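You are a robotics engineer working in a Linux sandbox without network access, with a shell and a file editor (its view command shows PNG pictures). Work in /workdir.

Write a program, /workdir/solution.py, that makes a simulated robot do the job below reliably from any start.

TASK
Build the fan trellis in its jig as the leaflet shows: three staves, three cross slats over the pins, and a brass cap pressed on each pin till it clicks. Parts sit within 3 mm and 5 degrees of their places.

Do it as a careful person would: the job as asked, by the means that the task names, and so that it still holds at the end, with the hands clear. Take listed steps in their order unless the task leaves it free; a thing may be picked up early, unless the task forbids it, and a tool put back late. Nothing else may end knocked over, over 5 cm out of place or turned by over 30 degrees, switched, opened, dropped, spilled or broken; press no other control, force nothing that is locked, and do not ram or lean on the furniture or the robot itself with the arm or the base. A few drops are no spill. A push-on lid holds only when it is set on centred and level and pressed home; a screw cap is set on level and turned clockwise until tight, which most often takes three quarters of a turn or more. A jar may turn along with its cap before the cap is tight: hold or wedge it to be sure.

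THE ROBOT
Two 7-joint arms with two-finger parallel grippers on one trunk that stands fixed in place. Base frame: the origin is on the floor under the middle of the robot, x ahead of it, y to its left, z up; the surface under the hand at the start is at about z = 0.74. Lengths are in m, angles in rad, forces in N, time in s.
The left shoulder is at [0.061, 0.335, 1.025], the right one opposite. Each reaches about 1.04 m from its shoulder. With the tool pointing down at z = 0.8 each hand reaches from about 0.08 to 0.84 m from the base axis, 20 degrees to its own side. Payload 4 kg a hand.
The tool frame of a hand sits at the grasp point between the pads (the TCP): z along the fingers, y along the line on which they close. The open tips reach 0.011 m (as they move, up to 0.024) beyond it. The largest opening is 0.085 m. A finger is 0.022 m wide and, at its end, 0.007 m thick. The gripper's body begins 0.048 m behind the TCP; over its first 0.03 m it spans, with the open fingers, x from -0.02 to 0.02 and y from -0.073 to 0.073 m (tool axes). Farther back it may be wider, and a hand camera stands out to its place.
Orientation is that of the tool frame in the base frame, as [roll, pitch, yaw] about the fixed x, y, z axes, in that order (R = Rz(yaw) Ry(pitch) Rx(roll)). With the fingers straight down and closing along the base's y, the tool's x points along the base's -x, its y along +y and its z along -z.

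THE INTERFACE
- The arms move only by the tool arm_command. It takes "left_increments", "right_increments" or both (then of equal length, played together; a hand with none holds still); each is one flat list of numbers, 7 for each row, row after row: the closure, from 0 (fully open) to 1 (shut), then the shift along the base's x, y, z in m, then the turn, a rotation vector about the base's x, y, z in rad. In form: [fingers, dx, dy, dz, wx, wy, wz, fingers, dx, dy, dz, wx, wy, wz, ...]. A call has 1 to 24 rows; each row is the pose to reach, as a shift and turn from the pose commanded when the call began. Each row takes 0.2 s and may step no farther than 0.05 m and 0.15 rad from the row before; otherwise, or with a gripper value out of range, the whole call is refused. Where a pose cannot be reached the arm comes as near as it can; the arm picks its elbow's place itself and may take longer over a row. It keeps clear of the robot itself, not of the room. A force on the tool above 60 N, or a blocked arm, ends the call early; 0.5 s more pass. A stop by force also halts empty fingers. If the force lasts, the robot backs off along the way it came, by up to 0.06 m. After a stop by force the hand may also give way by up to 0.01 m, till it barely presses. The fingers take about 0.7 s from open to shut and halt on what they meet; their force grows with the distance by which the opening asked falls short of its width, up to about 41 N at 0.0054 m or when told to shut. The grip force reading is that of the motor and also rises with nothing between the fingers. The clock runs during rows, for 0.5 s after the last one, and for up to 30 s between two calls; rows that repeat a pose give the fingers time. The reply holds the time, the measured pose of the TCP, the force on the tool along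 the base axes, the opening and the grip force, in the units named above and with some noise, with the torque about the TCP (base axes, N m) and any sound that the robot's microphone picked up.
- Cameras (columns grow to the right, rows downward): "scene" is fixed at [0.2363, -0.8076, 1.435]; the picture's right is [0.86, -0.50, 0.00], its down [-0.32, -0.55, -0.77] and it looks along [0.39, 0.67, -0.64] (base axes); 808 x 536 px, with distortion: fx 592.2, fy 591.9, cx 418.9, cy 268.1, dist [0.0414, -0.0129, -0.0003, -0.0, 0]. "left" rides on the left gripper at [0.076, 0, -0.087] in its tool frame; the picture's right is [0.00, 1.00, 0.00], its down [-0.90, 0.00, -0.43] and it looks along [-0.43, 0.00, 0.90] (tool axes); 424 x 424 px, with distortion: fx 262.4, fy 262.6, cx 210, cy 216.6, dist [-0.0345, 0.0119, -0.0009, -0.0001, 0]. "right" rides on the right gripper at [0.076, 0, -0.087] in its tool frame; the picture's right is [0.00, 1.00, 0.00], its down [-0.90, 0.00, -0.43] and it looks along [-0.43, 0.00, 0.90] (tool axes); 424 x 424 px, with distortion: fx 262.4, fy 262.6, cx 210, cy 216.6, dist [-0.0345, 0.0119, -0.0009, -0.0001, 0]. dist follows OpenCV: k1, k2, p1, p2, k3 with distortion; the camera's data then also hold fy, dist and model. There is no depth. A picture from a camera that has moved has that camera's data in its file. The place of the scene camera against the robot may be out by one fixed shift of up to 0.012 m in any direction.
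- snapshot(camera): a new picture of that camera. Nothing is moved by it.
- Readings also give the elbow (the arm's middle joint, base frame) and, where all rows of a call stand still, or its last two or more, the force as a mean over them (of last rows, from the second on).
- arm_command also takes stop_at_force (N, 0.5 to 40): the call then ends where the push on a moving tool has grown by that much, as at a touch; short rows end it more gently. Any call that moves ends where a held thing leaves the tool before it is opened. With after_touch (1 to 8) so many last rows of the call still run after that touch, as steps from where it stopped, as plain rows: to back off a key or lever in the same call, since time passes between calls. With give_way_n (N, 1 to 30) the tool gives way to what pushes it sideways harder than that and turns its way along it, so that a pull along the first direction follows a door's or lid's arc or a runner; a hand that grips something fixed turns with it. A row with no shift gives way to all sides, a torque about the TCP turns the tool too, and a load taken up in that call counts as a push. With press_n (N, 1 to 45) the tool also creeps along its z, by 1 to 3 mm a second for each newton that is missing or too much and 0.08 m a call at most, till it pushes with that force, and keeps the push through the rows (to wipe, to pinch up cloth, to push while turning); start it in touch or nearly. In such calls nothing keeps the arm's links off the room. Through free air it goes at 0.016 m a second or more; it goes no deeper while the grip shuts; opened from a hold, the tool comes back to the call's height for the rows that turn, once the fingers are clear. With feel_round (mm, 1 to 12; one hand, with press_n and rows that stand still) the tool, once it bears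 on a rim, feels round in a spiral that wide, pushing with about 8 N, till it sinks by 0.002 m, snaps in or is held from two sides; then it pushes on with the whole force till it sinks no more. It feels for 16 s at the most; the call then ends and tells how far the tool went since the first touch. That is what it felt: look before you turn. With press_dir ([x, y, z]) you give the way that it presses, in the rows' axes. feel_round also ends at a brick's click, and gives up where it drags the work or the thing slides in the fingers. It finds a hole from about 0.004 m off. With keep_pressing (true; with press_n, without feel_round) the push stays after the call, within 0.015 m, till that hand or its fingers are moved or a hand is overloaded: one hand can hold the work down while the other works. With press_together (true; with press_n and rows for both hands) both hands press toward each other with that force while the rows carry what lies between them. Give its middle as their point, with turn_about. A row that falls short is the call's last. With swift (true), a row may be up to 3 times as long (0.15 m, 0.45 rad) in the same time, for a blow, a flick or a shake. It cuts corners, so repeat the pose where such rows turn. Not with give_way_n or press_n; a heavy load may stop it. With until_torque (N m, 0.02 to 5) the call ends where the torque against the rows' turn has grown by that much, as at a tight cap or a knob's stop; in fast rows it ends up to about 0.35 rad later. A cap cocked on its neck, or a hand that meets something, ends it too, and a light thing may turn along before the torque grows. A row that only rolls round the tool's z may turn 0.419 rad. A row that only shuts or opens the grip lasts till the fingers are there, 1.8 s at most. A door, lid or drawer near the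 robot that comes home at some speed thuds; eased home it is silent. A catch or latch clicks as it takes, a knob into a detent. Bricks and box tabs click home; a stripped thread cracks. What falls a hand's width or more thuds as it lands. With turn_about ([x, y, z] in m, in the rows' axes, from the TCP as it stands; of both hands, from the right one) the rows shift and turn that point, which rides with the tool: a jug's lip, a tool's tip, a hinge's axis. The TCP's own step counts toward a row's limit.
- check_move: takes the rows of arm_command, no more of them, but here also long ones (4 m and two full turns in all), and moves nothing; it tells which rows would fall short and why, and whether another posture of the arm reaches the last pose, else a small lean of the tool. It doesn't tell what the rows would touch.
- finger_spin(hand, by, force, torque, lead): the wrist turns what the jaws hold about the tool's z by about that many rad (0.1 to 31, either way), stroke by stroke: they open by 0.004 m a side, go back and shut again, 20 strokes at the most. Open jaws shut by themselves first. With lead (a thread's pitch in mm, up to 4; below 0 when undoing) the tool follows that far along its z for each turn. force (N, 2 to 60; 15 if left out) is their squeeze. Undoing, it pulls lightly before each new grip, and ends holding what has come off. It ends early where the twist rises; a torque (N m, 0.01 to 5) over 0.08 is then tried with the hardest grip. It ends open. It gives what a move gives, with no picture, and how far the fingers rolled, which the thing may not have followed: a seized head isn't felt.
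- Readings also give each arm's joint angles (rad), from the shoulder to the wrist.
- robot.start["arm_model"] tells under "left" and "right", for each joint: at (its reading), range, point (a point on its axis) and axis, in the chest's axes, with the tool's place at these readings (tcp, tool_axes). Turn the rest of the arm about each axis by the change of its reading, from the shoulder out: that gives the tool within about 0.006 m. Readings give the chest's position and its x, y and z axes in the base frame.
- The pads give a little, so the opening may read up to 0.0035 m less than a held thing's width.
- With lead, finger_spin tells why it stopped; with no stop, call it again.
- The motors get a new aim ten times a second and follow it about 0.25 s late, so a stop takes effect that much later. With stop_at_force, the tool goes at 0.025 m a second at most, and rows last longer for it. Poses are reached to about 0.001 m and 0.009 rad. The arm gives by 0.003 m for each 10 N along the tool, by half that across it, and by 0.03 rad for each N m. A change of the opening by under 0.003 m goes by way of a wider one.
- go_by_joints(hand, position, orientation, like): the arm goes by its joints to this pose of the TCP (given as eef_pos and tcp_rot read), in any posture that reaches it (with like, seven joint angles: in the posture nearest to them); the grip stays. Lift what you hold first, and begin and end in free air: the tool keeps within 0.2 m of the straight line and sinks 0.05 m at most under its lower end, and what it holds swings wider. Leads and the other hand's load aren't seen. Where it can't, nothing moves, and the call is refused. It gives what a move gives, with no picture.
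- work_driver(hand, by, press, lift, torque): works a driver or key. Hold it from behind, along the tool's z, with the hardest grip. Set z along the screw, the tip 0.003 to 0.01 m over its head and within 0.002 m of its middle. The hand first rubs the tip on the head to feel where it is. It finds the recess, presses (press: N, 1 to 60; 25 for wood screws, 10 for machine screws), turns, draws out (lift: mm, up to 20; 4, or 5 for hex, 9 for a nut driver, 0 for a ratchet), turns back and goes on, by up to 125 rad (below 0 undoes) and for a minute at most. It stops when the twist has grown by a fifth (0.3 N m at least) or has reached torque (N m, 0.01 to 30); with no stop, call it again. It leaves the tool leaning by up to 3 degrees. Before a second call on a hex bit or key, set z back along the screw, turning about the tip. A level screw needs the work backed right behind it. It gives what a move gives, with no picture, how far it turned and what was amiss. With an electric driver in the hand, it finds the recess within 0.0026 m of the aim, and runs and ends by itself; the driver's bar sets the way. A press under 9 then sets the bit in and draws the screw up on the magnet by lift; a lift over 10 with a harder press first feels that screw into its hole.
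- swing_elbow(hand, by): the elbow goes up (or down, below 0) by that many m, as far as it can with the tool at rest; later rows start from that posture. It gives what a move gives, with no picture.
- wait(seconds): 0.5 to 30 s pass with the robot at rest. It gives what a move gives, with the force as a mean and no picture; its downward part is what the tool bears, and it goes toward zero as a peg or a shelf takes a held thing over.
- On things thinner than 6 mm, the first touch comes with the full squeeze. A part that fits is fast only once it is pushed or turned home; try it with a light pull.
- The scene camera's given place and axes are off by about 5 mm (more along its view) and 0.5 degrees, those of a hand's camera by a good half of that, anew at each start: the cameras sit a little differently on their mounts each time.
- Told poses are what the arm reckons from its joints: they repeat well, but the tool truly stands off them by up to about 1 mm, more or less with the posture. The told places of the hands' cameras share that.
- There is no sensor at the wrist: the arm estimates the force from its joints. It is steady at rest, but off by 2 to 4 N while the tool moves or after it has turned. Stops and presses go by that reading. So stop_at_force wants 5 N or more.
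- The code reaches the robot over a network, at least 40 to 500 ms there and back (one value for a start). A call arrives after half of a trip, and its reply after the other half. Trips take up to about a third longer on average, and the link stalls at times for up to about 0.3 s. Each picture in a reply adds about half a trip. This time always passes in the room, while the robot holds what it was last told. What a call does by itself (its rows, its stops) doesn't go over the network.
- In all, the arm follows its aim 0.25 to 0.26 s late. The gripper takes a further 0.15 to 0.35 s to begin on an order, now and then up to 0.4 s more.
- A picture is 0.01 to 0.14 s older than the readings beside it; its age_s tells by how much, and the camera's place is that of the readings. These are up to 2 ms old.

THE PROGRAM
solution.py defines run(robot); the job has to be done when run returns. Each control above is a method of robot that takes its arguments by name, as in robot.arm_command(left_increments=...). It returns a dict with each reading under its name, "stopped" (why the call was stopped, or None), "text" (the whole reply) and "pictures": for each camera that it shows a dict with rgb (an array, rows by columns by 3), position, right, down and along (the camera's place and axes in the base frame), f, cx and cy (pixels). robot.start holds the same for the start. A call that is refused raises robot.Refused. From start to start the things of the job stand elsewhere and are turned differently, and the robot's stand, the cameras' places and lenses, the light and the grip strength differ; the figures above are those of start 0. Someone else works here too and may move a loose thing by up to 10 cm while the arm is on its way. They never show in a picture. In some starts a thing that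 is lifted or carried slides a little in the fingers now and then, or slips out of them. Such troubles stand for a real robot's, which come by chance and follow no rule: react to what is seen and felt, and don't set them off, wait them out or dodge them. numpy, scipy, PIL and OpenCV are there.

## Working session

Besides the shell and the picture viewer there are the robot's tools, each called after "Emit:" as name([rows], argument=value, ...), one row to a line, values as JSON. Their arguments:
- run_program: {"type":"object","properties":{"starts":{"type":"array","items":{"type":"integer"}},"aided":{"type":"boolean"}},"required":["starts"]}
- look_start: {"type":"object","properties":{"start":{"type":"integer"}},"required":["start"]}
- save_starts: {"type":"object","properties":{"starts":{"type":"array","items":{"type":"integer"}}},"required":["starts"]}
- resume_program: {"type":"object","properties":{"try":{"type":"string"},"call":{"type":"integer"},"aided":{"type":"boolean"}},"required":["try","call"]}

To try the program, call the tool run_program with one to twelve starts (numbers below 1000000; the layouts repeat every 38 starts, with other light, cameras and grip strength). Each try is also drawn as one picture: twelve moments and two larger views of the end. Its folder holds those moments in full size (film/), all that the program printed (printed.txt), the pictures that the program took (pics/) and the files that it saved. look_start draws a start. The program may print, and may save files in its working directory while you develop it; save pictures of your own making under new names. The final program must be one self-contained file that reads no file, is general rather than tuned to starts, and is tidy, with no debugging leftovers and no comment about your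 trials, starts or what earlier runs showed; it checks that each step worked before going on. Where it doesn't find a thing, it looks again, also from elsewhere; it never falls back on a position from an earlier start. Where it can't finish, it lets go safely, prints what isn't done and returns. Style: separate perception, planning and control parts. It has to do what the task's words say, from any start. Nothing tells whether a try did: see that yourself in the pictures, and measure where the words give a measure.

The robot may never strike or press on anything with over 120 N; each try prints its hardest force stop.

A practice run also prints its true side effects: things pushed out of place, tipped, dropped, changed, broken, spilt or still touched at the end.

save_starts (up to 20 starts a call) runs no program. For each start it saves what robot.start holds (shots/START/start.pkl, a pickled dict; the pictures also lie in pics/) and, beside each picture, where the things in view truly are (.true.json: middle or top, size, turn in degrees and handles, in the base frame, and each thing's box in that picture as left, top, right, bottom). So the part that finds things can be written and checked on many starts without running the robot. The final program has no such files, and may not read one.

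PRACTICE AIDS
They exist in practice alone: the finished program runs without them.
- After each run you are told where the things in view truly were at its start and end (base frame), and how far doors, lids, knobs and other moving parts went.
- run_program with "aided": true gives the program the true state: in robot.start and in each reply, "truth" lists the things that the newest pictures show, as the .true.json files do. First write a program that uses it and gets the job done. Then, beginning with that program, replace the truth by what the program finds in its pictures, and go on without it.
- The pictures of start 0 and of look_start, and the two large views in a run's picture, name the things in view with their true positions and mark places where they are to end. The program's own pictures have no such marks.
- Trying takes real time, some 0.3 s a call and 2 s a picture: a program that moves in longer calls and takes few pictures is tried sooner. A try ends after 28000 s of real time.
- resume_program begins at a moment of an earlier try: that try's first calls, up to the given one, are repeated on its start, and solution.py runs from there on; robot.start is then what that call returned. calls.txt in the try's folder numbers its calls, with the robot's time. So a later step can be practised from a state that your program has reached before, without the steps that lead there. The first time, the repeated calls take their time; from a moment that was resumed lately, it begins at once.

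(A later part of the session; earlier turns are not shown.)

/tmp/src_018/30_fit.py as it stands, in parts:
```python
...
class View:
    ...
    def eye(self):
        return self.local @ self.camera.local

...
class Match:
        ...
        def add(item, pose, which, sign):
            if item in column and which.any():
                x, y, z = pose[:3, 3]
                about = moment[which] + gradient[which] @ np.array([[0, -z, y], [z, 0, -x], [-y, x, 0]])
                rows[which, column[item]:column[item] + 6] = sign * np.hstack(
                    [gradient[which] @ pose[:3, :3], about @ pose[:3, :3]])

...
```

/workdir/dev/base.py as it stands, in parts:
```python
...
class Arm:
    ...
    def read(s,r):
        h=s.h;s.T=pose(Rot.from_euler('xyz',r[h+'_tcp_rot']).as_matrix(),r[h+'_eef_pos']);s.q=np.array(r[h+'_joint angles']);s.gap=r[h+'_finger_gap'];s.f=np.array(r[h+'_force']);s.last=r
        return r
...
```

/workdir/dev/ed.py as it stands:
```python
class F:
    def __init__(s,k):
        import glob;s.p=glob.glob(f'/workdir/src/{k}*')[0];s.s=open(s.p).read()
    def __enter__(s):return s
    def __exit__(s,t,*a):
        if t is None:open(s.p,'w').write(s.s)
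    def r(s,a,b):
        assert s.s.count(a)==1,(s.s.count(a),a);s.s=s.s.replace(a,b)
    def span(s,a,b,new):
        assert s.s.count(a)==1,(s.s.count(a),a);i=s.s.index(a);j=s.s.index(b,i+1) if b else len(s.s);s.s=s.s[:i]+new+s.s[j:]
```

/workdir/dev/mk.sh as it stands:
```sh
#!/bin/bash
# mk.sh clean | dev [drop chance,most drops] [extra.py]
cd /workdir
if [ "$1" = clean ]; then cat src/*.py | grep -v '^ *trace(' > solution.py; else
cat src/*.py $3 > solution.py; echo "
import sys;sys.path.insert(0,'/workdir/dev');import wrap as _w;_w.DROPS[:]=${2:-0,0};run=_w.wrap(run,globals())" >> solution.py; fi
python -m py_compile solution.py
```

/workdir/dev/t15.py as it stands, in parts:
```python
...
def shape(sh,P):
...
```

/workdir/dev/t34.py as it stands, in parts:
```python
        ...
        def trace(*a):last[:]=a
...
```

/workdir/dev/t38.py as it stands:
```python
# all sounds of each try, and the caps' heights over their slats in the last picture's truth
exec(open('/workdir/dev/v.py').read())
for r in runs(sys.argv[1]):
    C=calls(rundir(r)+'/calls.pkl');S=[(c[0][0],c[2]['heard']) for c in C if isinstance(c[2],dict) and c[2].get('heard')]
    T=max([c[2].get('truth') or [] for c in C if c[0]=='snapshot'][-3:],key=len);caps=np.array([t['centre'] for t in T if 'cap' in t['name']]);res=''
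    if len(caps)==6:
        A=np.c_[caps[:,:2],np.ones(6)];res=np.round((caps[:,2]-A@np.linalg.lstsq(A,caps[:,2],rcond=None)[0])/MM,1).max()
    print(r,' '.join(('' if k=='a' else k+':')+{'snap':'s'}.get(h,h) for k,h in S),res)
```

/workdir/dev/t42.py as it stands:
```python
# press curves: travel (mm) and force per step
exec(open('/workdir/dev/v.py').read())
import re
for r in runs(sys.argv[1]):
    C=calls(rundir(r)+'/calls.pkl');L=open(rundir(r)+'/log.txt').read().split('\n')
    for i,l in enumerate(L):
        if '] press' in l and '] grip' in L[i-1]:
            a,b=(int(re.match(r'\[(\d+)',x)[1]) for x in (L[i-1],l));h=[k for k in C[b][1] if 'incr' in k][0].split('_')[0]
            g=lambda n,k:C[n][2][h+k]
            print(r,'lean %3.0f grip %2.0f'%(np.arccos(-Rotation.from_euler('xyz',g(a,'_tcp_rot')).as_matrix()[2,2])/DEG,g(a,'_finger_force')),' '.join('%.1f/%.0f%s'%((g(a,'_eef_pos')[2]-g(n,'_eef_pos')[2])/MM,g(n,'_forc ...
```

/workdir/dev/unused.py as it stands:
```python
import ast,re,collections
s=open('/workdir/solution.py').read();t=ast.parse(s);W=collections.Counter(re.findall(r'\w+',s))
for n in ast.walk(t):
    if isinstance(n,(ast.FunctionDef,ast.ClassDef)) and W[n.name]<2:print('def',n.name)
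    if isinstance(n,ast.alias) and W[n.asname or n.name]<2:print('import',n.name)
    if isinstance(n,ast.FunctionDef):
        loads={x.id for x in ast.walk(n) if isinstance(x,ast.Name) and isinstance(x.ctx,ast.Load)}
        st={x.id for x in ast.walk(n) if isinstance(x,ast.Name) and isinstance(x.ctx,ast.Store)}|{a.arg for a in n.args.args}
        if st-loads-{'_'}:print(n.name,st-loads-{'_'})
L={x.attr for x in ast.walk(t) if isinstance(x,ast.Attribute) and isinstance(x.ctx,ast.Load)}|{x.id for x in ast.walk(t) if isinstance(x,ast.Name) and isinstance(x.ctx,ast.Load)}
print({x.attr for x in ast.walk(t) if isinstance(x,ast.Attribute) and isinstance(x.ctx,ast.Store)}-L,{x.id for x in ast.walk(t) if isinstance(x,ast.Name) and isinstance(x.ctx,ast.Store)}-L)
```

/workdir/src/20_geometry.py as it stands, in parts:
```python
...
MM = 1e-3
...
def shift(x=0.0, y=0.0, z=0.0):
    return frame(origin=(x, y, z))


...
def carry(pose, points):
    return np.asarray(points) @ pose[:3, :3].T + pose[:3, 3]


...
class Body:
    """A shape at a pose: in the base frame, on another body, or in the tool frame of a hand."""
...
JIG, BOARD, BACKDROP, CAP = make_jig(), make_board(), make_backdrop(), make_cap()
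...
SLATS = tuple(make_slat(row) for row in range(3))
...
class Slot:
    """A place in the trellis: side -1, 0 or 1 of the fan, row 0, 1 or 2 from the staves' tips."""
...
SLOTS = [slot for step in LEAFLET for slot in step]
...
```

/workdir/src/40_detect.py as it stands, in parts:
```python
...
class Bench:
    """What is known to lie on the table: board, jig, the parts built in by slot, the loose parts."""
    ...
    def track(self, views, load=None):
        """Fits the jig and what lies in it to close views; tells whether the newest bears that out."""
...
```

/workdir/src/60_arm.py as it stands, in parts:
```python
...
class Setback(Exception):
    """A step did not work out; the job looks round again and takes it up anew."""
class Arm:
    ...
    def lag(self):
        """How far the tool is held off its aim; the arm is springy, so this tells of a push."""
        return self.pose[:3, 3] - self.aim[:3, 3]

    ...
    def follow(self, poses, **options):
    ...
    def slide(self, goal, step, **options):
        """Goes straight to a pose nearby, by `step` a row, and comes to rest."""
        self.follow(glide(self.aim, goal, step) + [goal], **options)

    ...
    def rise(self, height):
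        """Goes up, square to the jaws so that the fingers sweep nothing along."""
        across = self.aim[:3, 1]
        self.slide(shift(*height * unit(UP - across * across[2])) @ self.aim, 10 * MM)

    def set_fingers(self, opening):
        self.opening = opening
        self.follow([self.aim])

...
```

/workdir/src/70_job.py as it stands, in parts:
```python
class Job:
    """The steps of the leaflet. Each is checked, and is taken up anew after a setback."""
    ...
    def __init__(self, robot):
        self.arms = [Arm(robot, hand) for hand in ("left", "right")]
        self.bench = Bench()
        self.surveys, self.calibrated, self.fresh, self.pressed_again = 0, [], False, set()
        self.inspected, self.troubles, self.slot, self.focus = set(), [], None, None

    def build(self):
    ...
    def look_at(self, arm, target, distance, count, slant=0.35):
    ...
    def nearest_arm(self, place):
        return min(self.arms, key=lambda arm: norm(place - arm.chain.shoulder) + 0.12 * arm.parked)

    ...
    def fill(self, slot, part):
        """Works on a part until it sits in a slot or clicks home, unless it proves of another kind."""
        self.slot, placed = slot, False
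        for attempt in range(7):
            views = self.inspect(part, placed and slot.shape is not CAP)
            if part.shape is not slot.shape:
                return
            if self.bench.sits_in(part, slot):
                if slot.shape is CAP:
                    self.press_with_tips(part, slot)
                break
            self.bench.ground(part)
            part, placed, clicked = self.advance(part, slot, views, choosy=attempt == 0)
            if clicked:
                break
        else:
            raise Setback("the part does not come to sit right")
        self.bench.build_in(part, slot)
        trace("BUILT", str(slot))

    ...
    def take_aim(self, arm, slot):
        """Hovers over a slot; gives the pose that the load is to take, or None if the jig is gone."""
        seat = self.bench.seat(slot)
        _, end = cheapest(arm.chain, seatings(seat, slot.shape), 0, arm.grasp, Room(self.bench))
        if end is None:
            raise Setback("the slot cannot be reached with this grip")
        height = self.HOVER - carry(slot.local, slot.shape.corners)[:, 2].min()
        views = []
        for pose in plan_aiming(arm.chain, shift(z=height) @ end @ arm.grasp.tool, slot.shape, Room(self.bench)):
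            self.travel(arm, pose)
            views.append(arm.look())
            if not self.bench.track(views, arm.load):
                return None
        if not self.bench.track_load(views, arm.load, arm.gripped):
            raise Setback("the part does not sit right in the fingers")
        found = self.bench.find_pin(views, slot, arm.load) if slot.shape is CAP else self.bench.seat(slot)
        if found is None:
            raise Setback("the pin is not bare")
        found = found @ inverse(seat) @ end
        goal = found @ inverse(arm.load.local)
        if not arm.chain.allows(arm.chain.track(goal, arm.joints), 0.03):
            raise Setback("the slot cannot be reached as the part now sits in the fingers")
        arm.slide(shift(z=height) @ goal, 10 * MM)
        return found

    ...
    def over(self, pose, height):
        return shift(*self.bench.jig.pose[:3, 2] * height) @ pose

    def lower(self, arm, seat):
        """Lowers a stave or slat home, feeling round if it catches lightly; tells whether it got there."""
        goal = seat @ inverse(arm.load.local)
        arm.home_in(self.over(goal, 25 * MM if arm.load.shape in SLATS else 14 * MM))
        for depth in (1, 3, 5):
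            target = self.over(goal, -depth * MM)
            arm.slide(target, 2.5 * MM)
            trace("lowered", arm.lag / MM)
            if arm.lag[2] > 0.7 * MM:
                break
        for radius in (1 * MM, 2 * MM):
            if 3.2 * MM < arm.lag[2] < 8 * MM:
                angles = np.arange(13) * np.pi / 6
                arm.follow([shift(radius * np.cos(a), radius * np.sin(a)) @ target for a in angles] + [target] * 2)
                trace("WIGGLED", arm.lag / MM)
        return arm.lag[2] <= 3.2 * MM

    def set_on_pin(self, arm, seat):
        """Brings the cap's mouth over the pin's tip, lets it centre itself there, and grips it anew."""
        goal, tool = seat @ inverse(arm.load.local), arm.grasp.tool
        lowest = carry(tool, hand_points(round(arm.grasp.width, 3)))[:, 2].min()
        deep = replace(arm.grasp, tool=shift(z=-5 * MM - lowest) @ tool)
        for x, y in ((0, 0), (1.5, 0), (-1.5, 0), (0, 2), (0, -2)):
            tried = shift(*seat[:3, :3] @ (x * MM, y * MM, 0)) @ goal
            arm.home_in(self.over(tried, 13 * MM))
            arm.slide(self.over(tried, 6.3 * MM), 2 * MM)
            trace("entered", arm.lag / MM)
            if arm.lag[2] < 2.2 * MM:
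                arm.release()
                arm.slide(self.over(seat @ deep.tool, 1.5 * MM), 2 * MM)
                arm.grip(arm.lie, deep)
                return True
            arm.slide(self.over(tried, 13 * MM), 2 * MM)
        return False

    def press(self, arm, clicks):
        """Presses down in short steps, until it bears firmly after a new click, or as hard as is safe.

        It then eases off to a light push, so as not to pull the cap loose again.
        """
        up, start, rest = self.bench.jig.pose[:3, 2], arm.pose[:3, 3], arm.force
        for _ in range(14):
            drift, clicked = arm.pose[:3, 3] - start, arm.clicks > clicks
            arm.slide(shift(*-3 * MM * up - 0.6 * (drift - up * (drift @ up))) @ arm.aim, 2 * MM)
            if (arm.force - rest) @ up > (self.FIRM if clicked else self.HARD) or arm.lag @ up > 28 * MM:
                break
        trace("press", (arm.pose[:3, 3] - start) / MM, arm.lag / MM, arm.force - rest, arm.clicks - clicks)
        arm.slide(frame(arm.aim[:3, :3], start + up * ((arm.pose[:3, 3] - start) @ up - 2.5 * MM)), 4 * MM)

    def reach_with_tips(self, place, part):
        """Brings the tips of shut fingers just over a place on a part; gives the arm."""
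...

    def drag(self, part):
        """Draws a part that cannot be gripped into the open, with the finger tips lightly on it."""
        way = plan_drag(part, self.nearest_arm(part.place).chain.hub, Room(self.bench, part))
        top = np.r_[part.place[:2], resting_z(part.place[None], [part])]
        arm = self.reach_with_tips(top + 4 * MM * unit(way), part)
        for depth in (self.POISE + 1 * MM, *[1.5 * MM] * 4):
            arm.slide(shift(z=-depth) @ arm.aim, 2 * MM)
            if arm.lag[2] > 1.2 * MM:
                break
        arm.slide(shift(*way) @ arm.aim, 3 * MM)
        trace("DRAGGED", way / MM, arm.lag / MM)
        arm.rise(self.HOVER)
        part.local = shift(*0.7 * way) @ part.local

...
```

```bash
cd /workdir; python dev/t42.py '03[23]_*' | cut -c1-200; sed -n 265,330p src/50_plan.py; sed -n 80,94p src/50_plan.py
```

```text
032_start162 lean   1 grip 43 0.1/3 0.3/7 1.2/11s 1.3/15 | 1.1/4 3.3/1
032_start162 lean  18 grip 43 0.3/4 0.4/7 1.4/10s 1.4/12 | 1.2/2 3.9/-2
032_start162 lean  18 grip 43 0.3/4 0.6/7 1.4/9s 1.4/14 | 1.3/3 1.3/-0
032_start162 lean  17 grip 42 0.2/4 0.3/7 0.5/9 1.2/12s 1.3/15 | 1.1/3 3.4/1
032_start162 lean   0 grip 42 0.2/3 0.5/8 1.6/12s 1.7/15 | 1.5/4 1.5/-2
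032_start162 lean  18 grip 43 0.2/4 0.3/6 0.6/8 1.7/10s 1.7/14 | 1.5/4 4.4/1
032_start165 lean   9 grip 23 0.2/4 0.4/7 1.7/11s 1.9/14 | 1.7/2 3.7/0
032_start165 lean  26 grip 24 0.2/2 0.3/4 0.6/8 1.5/10s 1.6/12 | 1.4/2 4.3/-1
032_start165 lean   9 grip 23 0.2/4 0.3/9 0.3/11 1.6/13s 3.2/15 | 3.0/4 6.3/1
032_start165 lean  18 grip 24 0.1/3 0.2/6 0.4/9 1.4/10s 1.5/13 | 1.4/3 2.4/3
032_start165 lean   0 grip 24 0.3/4 0.5/9 1.6/10s 2.4/13 | 2.4/2 4.8/-1
032_start165 lean  18 grip 24 0.2/4 0.4/6 0.5/8 1.6/11s 2.6/13 | 2.4/3 5.1/-1
032_start170 lean   0 grip 29 -0.1/5 0.0/8 1.1/10s 2.2/13 | 2.1/4 3.5/3
032_start170 lean   9 grip 29 0.4/4 0.8/7 1.7/10s 1.8/12 | 1.7/2 3.8/-0
032_start170 lean  26 grip 29 -0.1/4 0.1/8 1.0/9s 1.1/14 | 0.9/4 1.0/-0
032_start170 lean  18 grip 29 0.2/3 0.3/4 0.4/8 2.1/11s 2.5/13 | 2.4/3 3.1/3
032_start170 lean  26 grip 29 0.3/4 0.5/7 1.6/10s 1.8/13 | 1.5/4 4.7/2
032_start170 lean  26 grip 28 1.3/3 1.5/5 1.7/7 2.0/9 3.0/12s 3.0/14 | 2.8/4 3.5/4
032_start203 lean   9 grip 22 0.2/3 0.4/7 2.7/6s 3.3/10 3.7/13 | 3.5/2 6.6/-1
032_start203 lean  18 grip 22 0.3/4 0.3/5 0.7/8 2.3/9s 2.4/12 | 2.2/3 5.0/2
032_start203 lean   9 grip 22 0.0/4 0.3/7 2.5/10s 2.7/13 | 2.6/5 4.2/4
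032_start203 lean  18 grip 22 -0.1/4 0.1/6 0.3/9 1.6/10s 2.8/13 | 2.7/4 3.5/2
032_start203 lean   0 grip 22 0.3/4 0.5/8 1.7/10s 3.4/12 | 3.3/5 3.3/0
032_start203 lean  18 grip 22 0.3/4 0.5/6 1.0/9 2.2/11s 3.0/13 | 2.8/2 4.9/-2
033_start163 lean   9 grip 41 0.1/3 0.3/7 1.4/10s 1.7/14 | 1.6/4 4.3/0
033_start163 lean  18 grip 41 0.3/4 0.5/6 0.8/9 1.8/13s 2.0/16 | 1.8/4 1.8/1
033_start163 lean   1 grip 40 1.5/2 2.5/6 2.7/9 3.4/12 4.1/15 4.2/19 4.2/24 4.3/28 4.3/32 4.3/36 | 3.9/4 3.2/-1
033_start163 lean  26 grip 41 1.4/4 1.8/5 2.7/10 2.9/12 3.0/16 3.1/19 3.2/24 3.3/26 3.4/30 3.5/32 3.6/36 | 2.4/5 2.3/0
033_start163 lean   0 grip 41 0.3/5 0.4/7 1.6/12s 1.8/16 | 1.7/5 1.6/-0
033_start163 lean   9 grip 41 0.2/3 0.3/5 0.5/8 1.3/10s 1.4/12 | 1.2/1 4.4/-2
033_start166 lean  18 grip 32 0.3/6 0.5/10 1.4/12s 1.5/15 | 1.3/6 1.3/1
033_start166 lean   9 grip 31 0.2/4 0.4/8 1.4/10s 1.5/14 | 1.3/5 4.6/0
033_start166 lean   0 grip 32 0.2/5 0.2/8 1.4/11s 1.5/15 | 1.3/3 3.4/-0
033_start166 lean   9 grip 32 0.1/5 0.3/7 1.5/11s 1.6/14 | 1.3/5 3.6/1
033_start166 lean  25 grip 32 0.2/5 0.6/9 1.6/12s 1.8/16 | 1.6/4 1.5/-2
033_start166 lean   9 grip 32 0.2/5 0.3/6 0.5/8 1.3/12s 1.4/16 | 1.2/5 4.1/2
033_start172 lean   1 grip 24 0.2/4 0.7/7 1.7/9s 3.7/11 | 3.9/3 3.8/-1
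033_start172 lean   9 grip 24 0.1/4 0.2/5 0.2/9 2.2/11s 3.0/13 | 2.8/3 5.7/-0
033_start172 lean   0 grip 24 1.1/3 1.3/6 1.7/10 2.9/12s 4.0/14 | 3.8/4 4.7/2
033_start172 lean  18 grip 24 0.1/3 0.3/5 0.5/8 1.8/10s 2.8/12 | 2.6/2 3.2/2
033_start172 lean   0 grip 24 0.2/5 0.9/7 2.2/10s 3.7/12 | 3.6/4 3.5/-1
033_start172 lean  26 grip 25 0.1/4 0.3/5 0.5/9 1.9/10s 2.0/12 | 1.8/4 3.0/5
033_start203 lean   9 grip 22 0.2/3 0.5/7 2.0/9s 3.3/11 | 3.2/3 3.1/-1
033_start203 lean  18 grip 21 0.2/2 0.3/4 0.5/5 2.1/7s 2.3/10 2.4/12 | 2.2/-1 4.5/-4
033_start203 lean   9 grip 22 1.0/2 2.0/4 3.2/8 3.3/11 3.3/15 3.4/18 3.5/22 3.5/25 3.6/28 3.6/32 3.7/35 | 2.9/5 3.4/1
033_start203 lean  18 grip 22 0.8/2 1.7/5 2.0/8 2.0/10 2.0/14 2.0/17 2.1/18 2.2/22 2.2/24 2.3/27 2.3/30 | 1.7/3 1.8/-0
033_start203 lean   0 grip 22 0.2/5 0.7/9 2.5/11s 3.9/12 | 3.7/5 3.7/1
033_start203 lean  18 grip 22 0.7/3 1.0/6 1.3/9 2.5/11s 2.6/14 | 2.4/5 3.7/-0
        self.shape, self.upright = part.shape, angle == 0


@dataclass
class Grasp:
    """The tool's pose in a frame of a Lie, the part's width there, and the opening to come with."""
    cost: float
    tool: np.ndarray
    width: float
    opening: float


LEANS = (0, 9, -9, 18, -18, 26, -26, 34, -34)
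# By how many mm the jaws may open wider than a part, and what that costs.
PLAYS = {14: 0, 7: 1.5, 4: 5}
# Pads that overlap a part by less than this ride up over it as they close.
LEAST_BITE = 3.2 * MM


def holds_of(lie, height):
    """Where a part may be gripped, with costs: mm along it from its middle, and above its bottom."""
    if lie.shape is CAP:
        tips = (2.5, 4.5, 6.5, 8.5) if lie.upright else (1.2, 2.5, 3.8, 6, 8.5, 11.5)
        return {x: (x / 3) ** 2 for x in (0, 3, -3, 5.5, -5.5, 7.5, -7.5)}, {tip: (tip - tips[0]) / 2 for tip in tips}
    alongs = [side * x for x in (0, 22, 35, 58, 75, 104, 135) for side in (1, -1)
              if x < lie.shape.half_length / MM - 5]
    if lie.shape is PINNED and not lie.upright:
        alongs = [x for x in alongs if np.abs(np.subtract(PIN_XS, x)).min() > 30]
    tips = {tip: tip - 1.5 for tip in (1.5, 4.5, 8) if tip < height / MM - 3}
    if lie.shape in SLATS and lie.upright:
        tips = {-4: 0, 1.5: 3, 4.5: 6}
    return {x: abs(x) / 30 for x in alongs}, tips


def flanks_of(points):
    """Points along the two lines or faces by which the jaws would hold a convex piece."""
    flanks = (points[np.abs(points[:, 1] - y) < 0.1 * MM] for y in (points[:, 1].min(), points[:, 1].max()))
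    return [np.vstack([np.linspace(a, b, 40) for a, b in itertools.combinations_with_replacement(flank, 2)])
            for flank in flanks]


def grasps_of(lie):
    """Grasps across a part, in which both pads reach well over its flanks."""
    section = np.vstack([carry(lie.local, solid.points) for solid in lie.shape.solids
                         if solid.points[:, 0].min() < 0 < solid.points[:, 0].max()])
    low, high, flanks = section.min(0), section.max(0), flanks_of(section)
    _, width, height = high - low
    pad = make_gripper(round(width, 3)).solids[0].points
    jaws = Solid(np.vstack([pad * (1, 0, 1) + (0, side, 0) for side in (-1, 1)]), DARK)
    alongs, tips = holds_of(lie, height)
    grasps = []
    for heading, lean, along, tip in itertools.product((0, np.pi), LEANS, alongs, tips):
        tool = frame(pointing_down(heading, lean * DEG), (along * MM, (low[1] + high[1]) / 2, 0))
        depth = carry(tool, pad)[:, 2].min() - low[2]
        tool = tool @ shift(z=(depth - tip * MM) / np.cos(lean * DEG))
        bite = -max(jaws.distance(carry(inverse(tool), flank)).min() for flank in flanks)
        end_out_of_view = lie.shape in SLATS and along * np.cos(heading) < 0
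        cost = ((lean / (20 if lie.upright else 30)) ** 2 + alongs[along] + tips[tip]
                + 2 * max(0, 5.5 - bite / MM) ** 2 + 0.6 * end_out_of_view)
        if bite > LEAST_BITE:
            grasps += [Grasp(cost + extra, tool, width, round(width + play * MM, 3)) for play, extra in PLAYS.items()]
    return grasps


@dataclass
class Transfer:
        return np.where((spare > 0.014) & (spare < 0.46) & (bend > 0.24) & own_side, cost, np.inf)


@lru_cache(maxsize=None)
def hand_points(gap):
    """Points all over the gripper, its camera and the wrist, in the tool frame."""
    solids = make_gripper(gap).solids + [Solid(lathe([(50, -82), (55, -350)], sides=8), DARK),
                                         Solid(box((30, 100), (-48, 48), (-190, -72)), DARK)]
    points = []
    for solid in solids:
        spacing = 2.5 * MM if solid.points[:, 2].max() > 0 else 15 * MM
        points += [np.linspace(a, b, int(norm(b - a) / spacing) + 2) for a, b, _, _ in solid.creases()]
    return np.unique(np.vstack(points).round(5), axis=0)
```

```bash
cd /workdir; cat > /tmp/e.py <<'EOF'
exec(open('/workdir/dev/ed.py').read())
with F('60') as f:
    f.r('''    def set_fingers(self, opening):
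''','''    def circle(self, radius):
        """Goes once round a small level circle about the aim, and back."""
        angles = np.arange(13) * np.pi / 6
        self.follow([shift(radius * np.cos(a), radius * np.sin(a)) @ self.aim for a in angles] + [self.aim] * 2)

    def set_fingers(self, opening):
''')
with F('70') as f:
    f.r('''        self.inspected, self.troubles, self.slot, self.focus = set(), [], None, None
''','''        self.inspected, self.covered, self.troubles, self.slot, self.focus = set(), set(), [], None, None
''')
    f.r('''        self.slot, placed = slot, False
''','''        self.slot, placed = slot, False
        if slot in self.covered:
            self.covered.remove(slot)
            self.bed_down(slot)
''')
    f.r('''        if found is None:
            raise Setback("the pin is not bare")''','''        if found is None:
            self.covered.add(slot)
            raise Setback("the pin is not bare")''')
    f.r('''            target = self.over(goal, -depth * MM)
            arm.slide(target, 2.5 * MM)
''','''            arm.slide(self.over(goal, -depth * MM), 2.5 * MM)
''')
    f.r('''                angles = np.arange(13) * np.pi / 6
                arm.follow([shift(radius * np.cos(a), radius * np.sin(a)) @ target for a in angles] + [target] * 2)
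''','''                arm.circle(radius)
''')
    f.r('''        deep = replace(arm.grasp, tool=shift(z=-5 * MM - lowest) @ tool)
''','''        deep = replace(arm.grasp, tool=shift(z=-3.5 * MM - lowest) @ tool)
''')
    f.r('''        """Brings the cap's mouth over the pin's tip, lets it centre itself there, and grips it anew."""
''','''        """Brings the cap's mouth over the pin's tip, lets it centre itself there, and grips it anew.

        The new grip keeps the finger tips off the slat, which they would lever up by its end.
        """
''')
    f.r('''            arm.slide(shift(*-3 * MM * up - 0.6 * (drift - up * (drift @ up))) @ arm.aim, 2 * MM)
''','''            step = (1.2 if clicked else 3) * MM
            arm.slide(shift(*-step * up - 0.6 * (drift - up * (drift @ up))) @ arm.aim, 2 * MM)
''')
    f.r('''@ up - 2.5 * MM)), 4 * MM)''','''@ up - 1.5 * MM)), 4 * MM)''')
    f.r('''    def drag(self, part):
''','''    def bed_down(self, slot):
        """Rubs a slat down beside a pin, in case its hole has caught on the pin's tip."""
        slat = self.bench.built[Slot(SLATS[slot.row], 0, slot.row)]
        if not self.bench.track(self.look_at(self.nearest_arm(slat.place), slat.place, 0.22, 2)):
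            raise Setback("the jig is not where it was")
        place = carry(slat.pose, (slot.side * (slat.shape.half_length - 43 * MM), 0, 17 * MM))
        arm, radii = self.reach_with_tips(place, slat), [8 * MM, 6 * MM, 4 * MM, 2 * MM]
        for _ in range(9):
            arm.slide(self.over(arm.aim, -2 * MM), 3 * MM)
            trace("bedding", arm.lag / MM)
            if arm.lag[2] > 1.5 * MM:
                if not radii:
                    break
                arm.circle(radii.pop())
                trace("CIRCLED", arm.lag / MM)
        arm.rise(self.HOVER)

    def drag(self, part):
''')
EOF
python /tmp/e.py
cat > dev/x_221.py <<'EOF'

_init, _jinit = Bench.__init__, Job.__init__
def _b(self):
    _init(self)
    self.jig = Body(JIG, np.eye(4))
    for slot in SLOTS[:6] + [Slot(CAP, -1, 0)]:
        self.built[slot] = Body(slot.shape, slot.local, self.jig)
Bench.__init__ = _b
def _j(self, robot):
    _jinit(self, robot)
    self.arms[0].clicks = 1
Job.__init__ = _j
EOF
dev/mk.sh dev 0,0 dev/x_221.py
```

```text
(no output)
```

Emit:
resume_program(try="034_start221", call=227, aided=true)

```text
start 221: the program ran to its end; ended at 938 s after 300 calls; force stops 0; side effects: none; picture: runs/038_start221/film.png
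truly, at the start (base frame, m): white trellis jig middle [0.675, 0.09, 0.759], turned -90.0 degrees; pinned stave middle [0.71, 0.315, 0.764], turned 0.0 degrees; pinned stave middle [0.778, 0.425, 0.764], turned -3.0 degrees; notched stave middle [0.71, 0.375, 0.757], turned 0.0 degrees; short cross slat middle [0.753, -0.14, 0.761], turned -90.0 degrees; medium cross slat middle [0.753, -0.195, 0.761], turned -90.0 degrees; long cross slat middle [0.753, -0.25, 0.761], turned -90.0 degrees; brass dome cap middle [0.817, -0.013, 0.756], turned 23.0 degrees; brass dome cap middle [0.529, -0.13, 0.747], turned 44.0 degrees; brass dome cap middle [0.452, -0.046, 0.747], turned 132.0 degrees; brass dome cap middle [0.519, -0.242, 0.747], turned -40.0 degrees; brass dome cap middle [0.585, -0.25, 0.756], turned -120.0 degrees; brass dome cap middle [0.763, -0.314, 0.756], turned 37.0 degrees; trellis kit board middle [0.71, 0.09, 0.748], turned -90.0 degrees
truly, at the end (base frame, m): white trellis jig middle [0.675, 0.09, 0.759], turned -90.0 degrees; pinned stave middle [0.732, 0.092, 0.776], turned -76.0 degrees; pinned stave middle [0.62, 0.093, 0.776], turned -104.0 degrees; notched stave middle [0.676, 0.088, 0.769], turned -90.0 degrees; short cross slat middle [0.676, 0.131, 0.777], turned -91.0 degrees; medium cross slat middle [0.676, 0.054, 0.777], turned -90.0 degrees; long cross slat middle [0.676, -0.024, 0.777], turned -90.0 degrees; brass dome cap middle [0.629, 0.132, 0.789], turned 66.0 degrees; brass dome cap middle [0.61, 0.054, 0.789], turned -97.0 degrees; brass dome cap middle [0.722, 0.131, 0.789], turned 155.0 degrees; brass dome cap middle [0.591, -0.023, 0.789], turned -25.0 degrees; brass dome cap middle [0.742, 0.053, 0.789], turned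 -87.0 degrees; brass dome cap middle [0.761, -0.024, 0.789], turned 51.0 degrees; trellis kit board middle [0.71, 0.09, 0.748], turned -90.0 degrees
[58] left cap of the short slat: the pin is not bare
[300] The trellis is built, and all six caps have clicked home.
```

```bash
cd /workdir; grep -n "bedding\|CIRCLED\|SAY\|press\|\] pin\|HEARD" runs/038_start221/log.txt | cut -c1-200; python dev/t42.py '038_*'; python dev/t38.py '038_*'
```

```text
21:[58 507s] pin 0.27 0.17 [0.3 -0.9 -0.0]
22:[58 507s] SAY left cap of the short slat: the pin is not bare
27:[99 579s] bedding [-0.1 -0.1 -0.5]
28:[100 580s] bedding [-0.1 0.0 -0.1]
29:[101 581s] bedding [-0.2 0.0 -0.5]
30:[102 582s] bedding [-0.4 0.1 -0.4]
31:[103 583s] bedding [0.1 0.1 -0.7]
32:[104 584s] bedding [0.0 0.1 -0.3]
33:[105 585s] bedding [0.3 0.0 -0.2]
34:[106 586s] bedding [-0.1 0.2 -0.5]
35:[107 587s] bedding [0.2 0.0 -0.1]
44:[127 630s] pin 0.74 0.15 [0.4 -0.0 -0.0]
47:[140 645s] press [1.1 -0.3 -1.7] [2.7 -0.6 9.2] [-0.4 1.5 11.3] 1
63:[177 726s] pin 0.71 0.0934 [0.1 -0.0 0.0]
66:[187 739s] press [0.4 0.0 -1.6] [1.3 -0.2 8.9] [-1.9 0.2 12.5] 1
76:[210 790s] pin 0.60 0.17 [0.5 -0.5 0.0]
79:[221 804s] press [0.7 0.4 -2.1] [2.6 0.7 11.9] [-2.4 4.1 13.4] 1
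89:[242 846s] pin 0.53 0.0979 [-0.4 -0.3 0.1]
92:[255 862s] press [0.6 0.1 -1.5] [2.1 0.9 8.5] [-1.6 -1.5 11.7] 1
102:[277 908s] pin 0.62 0.085 [-0.4 -0.6 -0.1]
105:[291 925s] press [0.9 0.4 -1.6] [3.0 1.5 11.8] [-2.0 -1.4 12.6] 1
108:[300 938s] SAY The trellis is built, and all six caps have clicked home.
038_start221 lean   9 grip 33 0.2/4 0.4/8 1.7/11s 1.7/11 | 1.6/2 2.8/-0
038_start221 lean   0 grip 33 0.2/4 0.4/8 1.6/11s 1.6/12 | 1.5/2 3.2/-1
038_start221 lean  18 grip 32 0.6/3 0.9/7 1.1/9 2.0/11s 2.1/13 | 1.9/1 2.9/-1
038_start221 lean   0 grip 33 0.2/4 0.4/8 1.4/10s 1.5/12 | 1.3/2 3.3/-1
038_start221 lean  18 grip 33 0.2/3 0.3/7 0.7/10 1.6/11s 1.6/13 | 1.4/4 3.6/-1
038_start221 s s s s s 0.0
```

View /workdir/runs/038_start221/film.png

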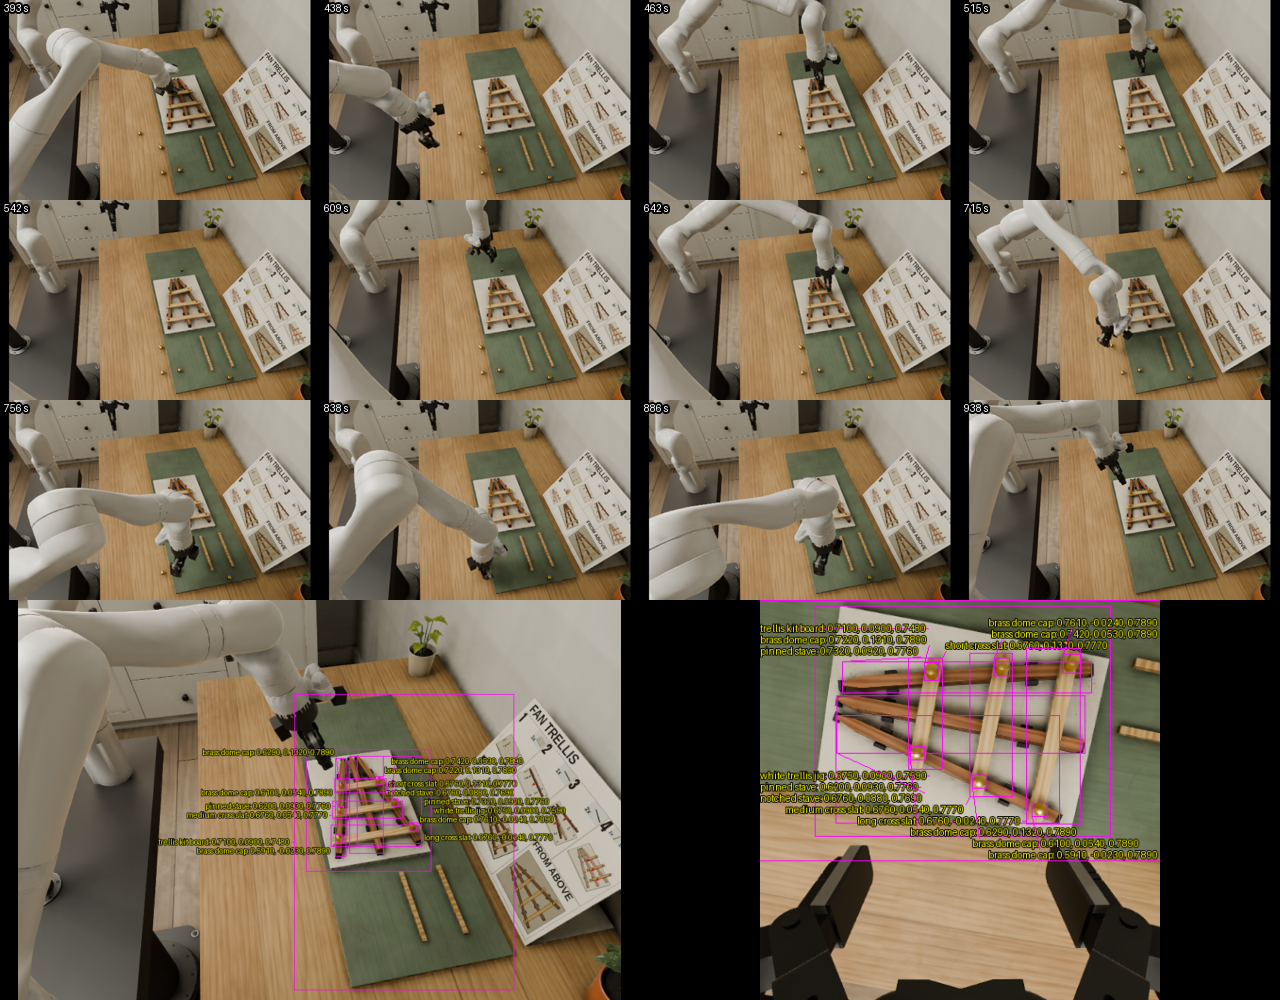

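```bash
cd /workdir; dev/mk.sh clean; cp solution.py dev/clean_039.py; python dev/unused.py; awk 'length>120' solution.py | wc -l; dev/mk.sh dev
```

```text
def __str__
parking {'self'}
set() {'_', 'GREY'}
0
```

Emit:
run_program(starts=[165,172,203,221], aided=true)

```text
start 165: the program ran to its end; ended at 808 s after 433 calls; force stops 0; side effects: none; picture: runs/039_start165/film.png
truly, at the start (base frame, m): white trellis jig middle [0.729, 0.024, 0.759], turned -99.0 degrees; pinned stave middle [0.71, 0.265, 0.764], turned 0.0 degrees; pinned stave middle [0.71, 0.385, 0.764], turned 0.0 degrees; notched stave middle [0.71, 0.325, 0.757], turned 0.0 degrees; short cross slat middle [0.753, -0.19, 0.761], turned -90.0 degrees; medium cross slat middle [0.753, -0.245, 0.761], turned -90.0 degrees; long cross slat middle [0.753, -0.3, 0.761], turned -90.0 degrees; brass dome cap middle [0.706, -0.365, 0.756], turned 165.0 degrees; brass dome cap middle [0.489, -0.121, 0.747], turned -57.0 degrees; brass dome cap middle [0.577, -0.352, 0.756], turned 32.0 degrees; brass dome cap middle [0.679, -0.333, 0.756], turned -61.0 degrees; brass dome cap middle [0.522, -0.114, 0.747], turned -85.0 degrees; brass dome cap middle [0.623, -0.248, 0.756], turned 140.0 degrees; trellis kit board middle [0.71, 0.04, 0.748], turned -90.0 degrees
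truly, at the end (base frame, m): white trellis jig middle [0.729, 0.024, 0.759], turned -99.0 degrees; pinned stave middle [0.785, 0.018, 0.776], turned -85.0 degrees; pinned stave middle [0.674, 0.036, 0.776], turned -113.0 degrees; notched stave middle [0.729, 0.023, 0.769], turned -99.0 degrees; short cross slat middle [0.736, 0.066, 0.777], turned -99.0 degrees; medium cross slat middle [0.724, -0.011, 0.777], turned -100.0 degrees; long cross slat middle [0.712, -0.087, 0.777], turned -99.0 degrees; brass dome cap middle [0.795, -0.102, 0.789], turned 156.0 degrees; brass dome cap middle [0.659, 0.0, 0.789], turned -41.0 degrees; brass dome cap middle [0.627, -0.074, 0.789], turned 52.0 degrees; brass dome cap middle [0.788, -0.022, 0.789], turned 5.0 degrees; brass dome cap middle [0.69, 0.073, 0.789], turned -79.0 degrees; brass dome cap middle [0.782, 0.058, 0.789], turned 171.0 degrees; trellis kit board middle [0.71, 0.04, 0.748], turned -90.0 degrees; trellis leaflet middle [0.998, -0.092, 0.873], turned -90.0 degrees
[433] The trellis is built, and all six caps have clicked home.

start 172: the program ran to its end; ended at 1181 s after 545 calls; force stops 0; side effects: none; picture: runs/039_start172/film.png
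truly, at the start (base frame, m): white trellis jig middle [0.657, 0.009, 0.759], turned 89.0 degrees; pinned stave middle [0.575, 0.243, 0.764], turned -5.0 degrees; pinned stave middle [0.601, 0.444, 0.764], turned 145.0 degrees; notched stave middle [0.66, 0.325, 0.757], turned 0.0 degrees; short cross slat middle [0.703, -0.19, 0.761], turned -90.0 degrees; medium cross slat middle [0.703, -0.245, 0.761], turned -90.0 degrees; long cross slat middle [0.703, -0.3, 0.761], turned -90.0 degrees; brass dome cap middle [0.486, -0.056, 0.747], turned -53.0 degrees; brass dome cap middle [0.472, -0.361, 0.747], turned 14.0 degrees; brass dome cap middle [0.659, -0.344, 0.756], turned 115.0 degrees; brass dome cap middle [0.448, -0.085, 0.747], turned -165.0 degrees; brass dome cap middle [0.736, -0.353, 0.756], turned -44.0 degrees; brass dome cap middle [0.438, -0.256, 0.747], turned -154.0 degrees; trellis kit board middle [0.66, 0.04, 0.748], turned -90.0 degrees
truly, at the end (base frame, m): white trellis jig middle [0.657, 0.01, 0.759], turned 89.0 degrees; pinned stave middle [0.601, 0.009, 0.776], turned 103.0 degrees; pinned stave middle [0.714, 0.007, 0.776], turned 75.0 degrees; notched stave middle [0.657, 0.012, 0.769], turned 89.0 degrees; short cross slat middle [0.657, -0.031, 0.777], turned -91.0 degrees; medium cross slat middle [0.658, 0.047, 0.777], turned -91.0 degrees; long cross slat middle [0.659, 0.125, 0.777], turned -91.0 degrees; brass dome cap middle [0.61, -0.03, 0.789], turned -99.0 degrees; brass dome cap middle [0.575, 0.126, 0.789], turned 96.0 degrees; brass dome cap middle [0.724, 0.045, 0.789], turned 76.0 degrees; brass dome cap middle [0.704, -0.032, 0.789], turned -118.0 degrees; brass dome cap middle [0.745, 0.123, 0.789], turned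 -41.0 degrees; brass dome cap middle [0.592, 0.048, 0.789], turned -131.0 degrees; trellis kit board middle [0.66, 0.04, 0.748], turned -90.0 degrees; trellis leaflet middle [0.946, -0.107, 0.873], turned -89.0 degrees
[53] notched stave: the fingers did not close on the notched stave
[144] right pinned stave: the left arm was stopped: stopped in row 13 (left hand): the held thing left the tool; the commanded pose is now the measured one
[209] short slat: the right arm was stopped: stopped in row 9 (right hand): the held thing left the tool; the commanded pose is now the measured one
[545] The trellis is built, and all six caps have clicked home.

start 203: the program ran to its end; ended at 915 s after 507 calls; force stops 0; side effects: none; picture: runs/039_start203/film.png
truly, at the start (base frame, m): white trellis jig middle [0.729, 0.024, 0.759], turned -99.0 degrees; pinned stave middle [0.71, 0.265, 0.764], turned 0.0 degrees; pinned stave middle [0.71, 0.385, 0.764], turned 0.0 degrees; notched stave middle [0.71, 0.325, 0.757], turned 0.0 degrees; short cross slat middle [0.753, -0.19, 0.761], turned -90.0 degrees; medium cross slat middle [0.753, -0.245, 0.761], turned -90.0 degrees; long cross slat middle [0.753, -0.3, 0.761], turned -90.0 degrees; brass dome cap middle [0.706, -0.365, 0.756], turned 165.0 degrees; brass dome cap middle [0.489, -0.121, 0.747], turned -57.0 degrees; brass dome cap middle [0.577, -0.352, 0.756], turned 32.0 degrees; brass dome cap middle [0.679, -0.333, 0.756], turned -61.0 degrees; brass dome cap middle [0.522, -0.114, 0.747], turned -85.0 degrees; brass dome cap middle [0.623, -0.248, 0.756], turned 140.0 degrees
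truly, at the end (base frame, m): white trellis jig middle [0.729, 0.024, 0.759], turned -99.0 degrees; pinned stave middle [0.785, 0.018, 0.776], turned -85.0 degrees; pinned stave middle [0.674, 0.035, 0.776], turned -113.0 degrees; notched stave middle [0.729, 0.022, 0.769], turned -99.0 degrees; short cross slat middle [0.735, 0.065, 0.777], turned -99.0 degrees; medium cross slat middle [0.724, -0.011, 0.777], turned -99.0 degrees; long cross slat middle [0.712, -0.088, 0.777], turned -99.0 degrees; brass dome cap middle [0.789, -0.022, 0.789], turned -167.0 degrees; brass dome cap middle [0.796, -0.101, 0.789], turned -15.0 degrees; brass dome cap middle [0.628, -0.075, 0.789], turned 44.0 degrees; brass dome cap middle [0.659, -0.001, 0.789], turned -31.0 degrees; brass dome cap middle [0.69, 0.072, 0.789], turned -57.0 degrees; brass dome cap middle [0.782, 0.058, 0.789], turned 176.0 degrees; trellis kit board middle [0.71, 0.04, 0.748], turned -90.0 degrees; trellis leaflet middle [0.998, -0.092, 0.873], turned -90.0 degrees
[115] right pinned stave: the left arm was stopped: stopped in row 8 (left hand): the held thing left the tool; the commanded pose is now the measured one
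[443] left cap of the long slat: no such part is to be seen
[507] The trellis is built, and all six caps have clicked home.

start 221: the program ran to its end; ended at 742 s after 414 calls; force stops 0; side effects: none; picture: runs/039_start221/film.png
truly, at the start (base frame, m): white trellis jig middle [0.675, 0.09, 0.759], turned -90.0 degrees; pinned stave middle [0.71, 0.315, 0.764], turned 0.0 degrees; pinned stave middle [0.778, 0.425, 0.764], turned -3.0 degrees; notched stave middle [0.71, 0.375, 0.757], turned 0.0 degrees; short cross slat middle [0.753, -0.14, 0.761], turned -90.0 degrees; medium cross slat middle [0.753, -0.195, 0.761], turned -90.0 degrees; long cross slat middle [0.753, -0.25, 0.761], turned -90.0 degrees; brass dome cap middle [0.817, -0.013, 0.756], turned 23.0 degrees; brass dome cap middle [0.529, -0.13, 0.747], turned 44.0 degrees; brass dome cap middle [0.452, -0.046, 0.747], turned 132.0 degrees; brass dome cap middle [0.519, -0.242, 0.747], turned -40.0 degrees; brass dome cap middle [0.585, -0.25, 0.756], turned -120.0 degrees; brass dome cap middle [0.763, -0.314, 0.756], turned 37.0 degrees; trellis kit board middle [0.71, 0.09, 0.748], turned -90.0 degrees
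truly, at the end (base frame, m): white trellis jig middle [0.675, 0.09, 0.759], turned -90.0 degrees; pinned stave middle [0.732, 0.093, 0.776], turned -76.0 degrees; pinned stave middle [0.619, 0.093, 0.776], turned -104.0 degrees; notched stave middle [0.676, 0.088, 0.769], turned -90.0 degrees; short cross slat middle [0.675, 0.132, 0.777], turned -90.0 degrees; medium cross slat middle [0.676, 0.054, 0.777], turned -90.0 degrees; long cross slat middle [0.676, -0.024, 0.777], turned -90.0 degrees; brass dome cap middle [0.629, 0.132, 0.789], turned 65.0 degrees; brass dome cap middle [0.61, 0.054, 0.789], turned -95.0 degrees; brass dome cap middle [0.722, 0.132, 0.789], turned 158.0 degrees; brass dome cap middle [0.591, -0.024, 0.789], turned -25.0 degrees; brass dome cap middle [0.741, 0.055, 0.789], turned -86.0 degrees; brass dome cap middle [0.761, -0.023, 0.789], turned 52.0 degrees; trellis kit board middle [0.71, 0.09, 0.748], turned -90.0 degrees
[414] The trellis is built, and all six caps have clicked home.
```

```bash
cd /workdir; cp dev/clean_039.py solution.py; python dev/t42.py '039_*'; python dev/t38.py '039_*'; grep -n "SAY\|survey\|BUILT" runs/039_start203/log.txt | cut -c1-700
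```

```text
039_start165 lean   9 grip 23 0.2/4 0.4/7 1.4/10s 1.5/11 | 1.3/2 3.1/0
039_start165 lean  26 grip 24 0.3/2 0.5/6 0.7/8 1.8/11s 1.8/12 | 1.6/1 3.3/-1
039_start165 lean   9 grip 24 0.2/3 0.4/6 1.5/10s 1.5/12 | 1.4/4 3.6/-1
039_start165 lean  18 grip 23 0.2/3 0.2/6 0.4/8 1.5/10s 1.6/11 | 1.4/2 3.8/0
039_start165 lean   0 grip 24 0.3/5 0.4/7 1.5/10s 1.7/14 | 1.5/3 3.8/-0
039_start165 lean  18 grip 24 0.1/3 0.2/5 0.4/8 1.5/10s 1.5/11 | 1.3/2 2.8/-1
039_start172 lean  18 grip 24 0.3/4 0.3/7 1.5/10s 1.5/11 | 1.4/1 2.8/-1
039_start172 lean   9 grip 24 0.2/4 0.4/7 0.3/10 1.6/11s 2.0/12 | 2.0/2 3.3/-0
039_start172 lean   0 grip 24 0.2/4 0.4/8 1.8/10s 1.9/11 | 1.8/2 3.0/-0
039_start172 lean  18 grip 24 0.3/4 0.3/6 0.7/8 1.8/12s 2.1/12 | 2.2/2 4.2/1
039_start172 lean   0 grip 24 0.3/4 0.4/8 1.7/12s 2.8/11 | 2.6/3 4.7/-1
039_start172 lean  27 grip 24 0.2/2 0.4/4 0.7/7 2.0/9s 2.0/10 2.1/11 | 1.9/2 4.1/-1
039_start203 lean   9 grip 22 0.2/4 0.4/8 0.4/11 2.7/14s 4.0/13 | 4.0/6 6.0/1
039_start203 lean  26 grip 22 0.0/4 0.2/7 1.0/9 2.8/10s 3.2/9 3.2/11 | 3.3/4 4.8/0
039_start203 lean   9 grip 22 0.2/4 0.6/8 0.9/10 2.7/11s 3.4/11 | 3.3/2 5.4/1
039_start203 lean  18 grip 22 0.2/3 0.4/7 0.6/10 2.2/10s 2.3/10 | 2.2/4 3.6/2
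039_start203 lean   0 grip 22 0.2/2 0.5/6 2.8/8s 2.8/10 | 2.7/4 3.8/0
039_start203 lean  18 grip 22 0.2/3 0.4/6 0.7/7 2.1/10s 2.7/10 | 2.5/2 3.9/0
039_start221 lean  25 grip 32 0.2/3 0.4/6 1.6/9s 1.6/11 | 1.4/2 3.6/-1
039_start221 lean   9 grip 33 0.2/4 0.4/7 1.5/10s 1.5/11 | 1.4/1 2.3/-1
039_start221 lean   1 grip 33 0.2/4 0.4/8 1.6/10s 1.7/12 | 1.6/4 3.6/-1
039_start221 lean  18 grip 32 0.1/3 0.3/6 0.5/8 1.5/10s 1.6/11 | 1.4/2 4.1/-1
039_start221 lean   1 grip 33 0.2/4 0.4/8 1.4/12s 1.5/13 | 1.3/3 3.1/0
039_start221 lean  18 grip 33 0.2/3 0.4/6 0.8/9 1.5/10s 1.6/11 | 1.3/1 2.8/-1
039_start165 s s s s s s -0.0
039_start172 s s s s s s 0.0
039_start203 s s s s s s 0.0
039_start221 s s s s s s 0.0
32:[42 79s] survey <board e[0.0 -0.6 0.9] t0/0> <jig e[-0.0 0.1 -0.5] t0/0> <short e[-0.6 -1.1 0.1] t0/0> <medium e[-0.5 -1.2 0.1] t0/0> <long e[-0.6 -1.3 0.4] t0/0> <pinned e[0.2 0.4 0.7] t0/0> <pinned e[-0.1 0.3 0.6] t1/0> <notched e[-0.4 0.2 1.0] t0/0> <cap e[-0.1 -1.1 1.7] t0/0> <cap e[-0.1 -0.9 1.9] t0/0> <cap e[-0.2 -1.0 1.9] t0/0> <cap e[-0.4 -0.8 1.1] t0/0> <cap e[-0.9 -1.4 2.2] t0/0> <cap e[0.3 -1.4 1.8] t0/0> <cap NONE [864.6 131.9 756.2]>
45:[65 138s] BUILT notched stave
66:[105 205s] BUILT left pinned stave
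72:[115 224s] SAY right pinned stave: the left arm was stopped: stopped in row 8 (left hand): the held thing left the tool; the commanded pose is now the measured one
93:[142 262s] survey <board [710.1 39.4 748.9] t0> <jig e[0.0 -0.4 -0.5] t0/0> <notched e[-0.1 -0.9 0.5] t0/0> <pinned e[0.1 0.1 0.0] t0/0> <short e[-0.5 -1.1 0.2] t0/0> <medium e[-0.7 -1.3 0.4] t0/0> <long e[-0.8 -1.4 0.8] t0/0> <pinned e[2.6 0.2 1.1] t89/90> <cap e[-0.4 -1.1 2.3] t0/0> <cap e[-0.4 -1.2 2.1] t0/0> <cap e[-0.4 -1.0 1.8] t0/0> <cap e[-0.3 -1.1 1.9] t0/0> <cap e[-0.1 -1.3 1.2] t0/0>
116:[198 399s] BUILT right pinned stave
129:[224 441s] BUILT long slat
142:[250 483s] BUILT medium slat
155:[276 525s] BUILT short slat
169:[307 576s] BUILT right cap of the short slat
182:[344 642s] BUILT left cap of the short slat
196:[377 702s] BUILT right cap of the medium slat
209:[411 760s] BUILT left cap of the medium slat
222:[443 810s] BUILT right cap of the long slat
223:[443 810s] SAY left cap of the long slat: no such part is to be seen
227:[470 849s] survey <board [710.0 39.5 748.9] t0> <jig e[0.6 -0.4 -0.8] t0/0> <notched e[-0.1 -1.6 0.3] t0/0> <pinned e[-0.6 -1.0 -0.3] t0/0> <pinned e[0.3 -0.7 -0.2] t0/0> <long e[0.6 -0.7 0.0] t0/0> <medium e[0.6 -1.5 -0.2] t0/0> <short e[-0.8 -1.2 -0.3] t0/0> <cap e[0.1 -0.6 -0.8] t0/0> <cap e[0.6 -0.9 -0.9] t0/0> <cap e[-0.2 -1.6 -0.7] t0/0> <cap e[-0.2 -0.8 -0.7] t0/0> <cap e[-1.0 -0.9 -0.5] t0/0> <cap e[6.8 -2.5 0.3] t0/0> <cap NONE [862.4 181.3 755.6]>
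240:[500 899s] BUILT left cap of the long slat
244:[507 914s] SAY The trellis is built, and all six caps have clicked home.
```

```bash
cd /workdir; dev/mk.sh clean; cmp solution.py dev/clean_039.py && echo same; grep -n "trace\|open(\|/workdir\|truth" solution.py
```

```text
same
```

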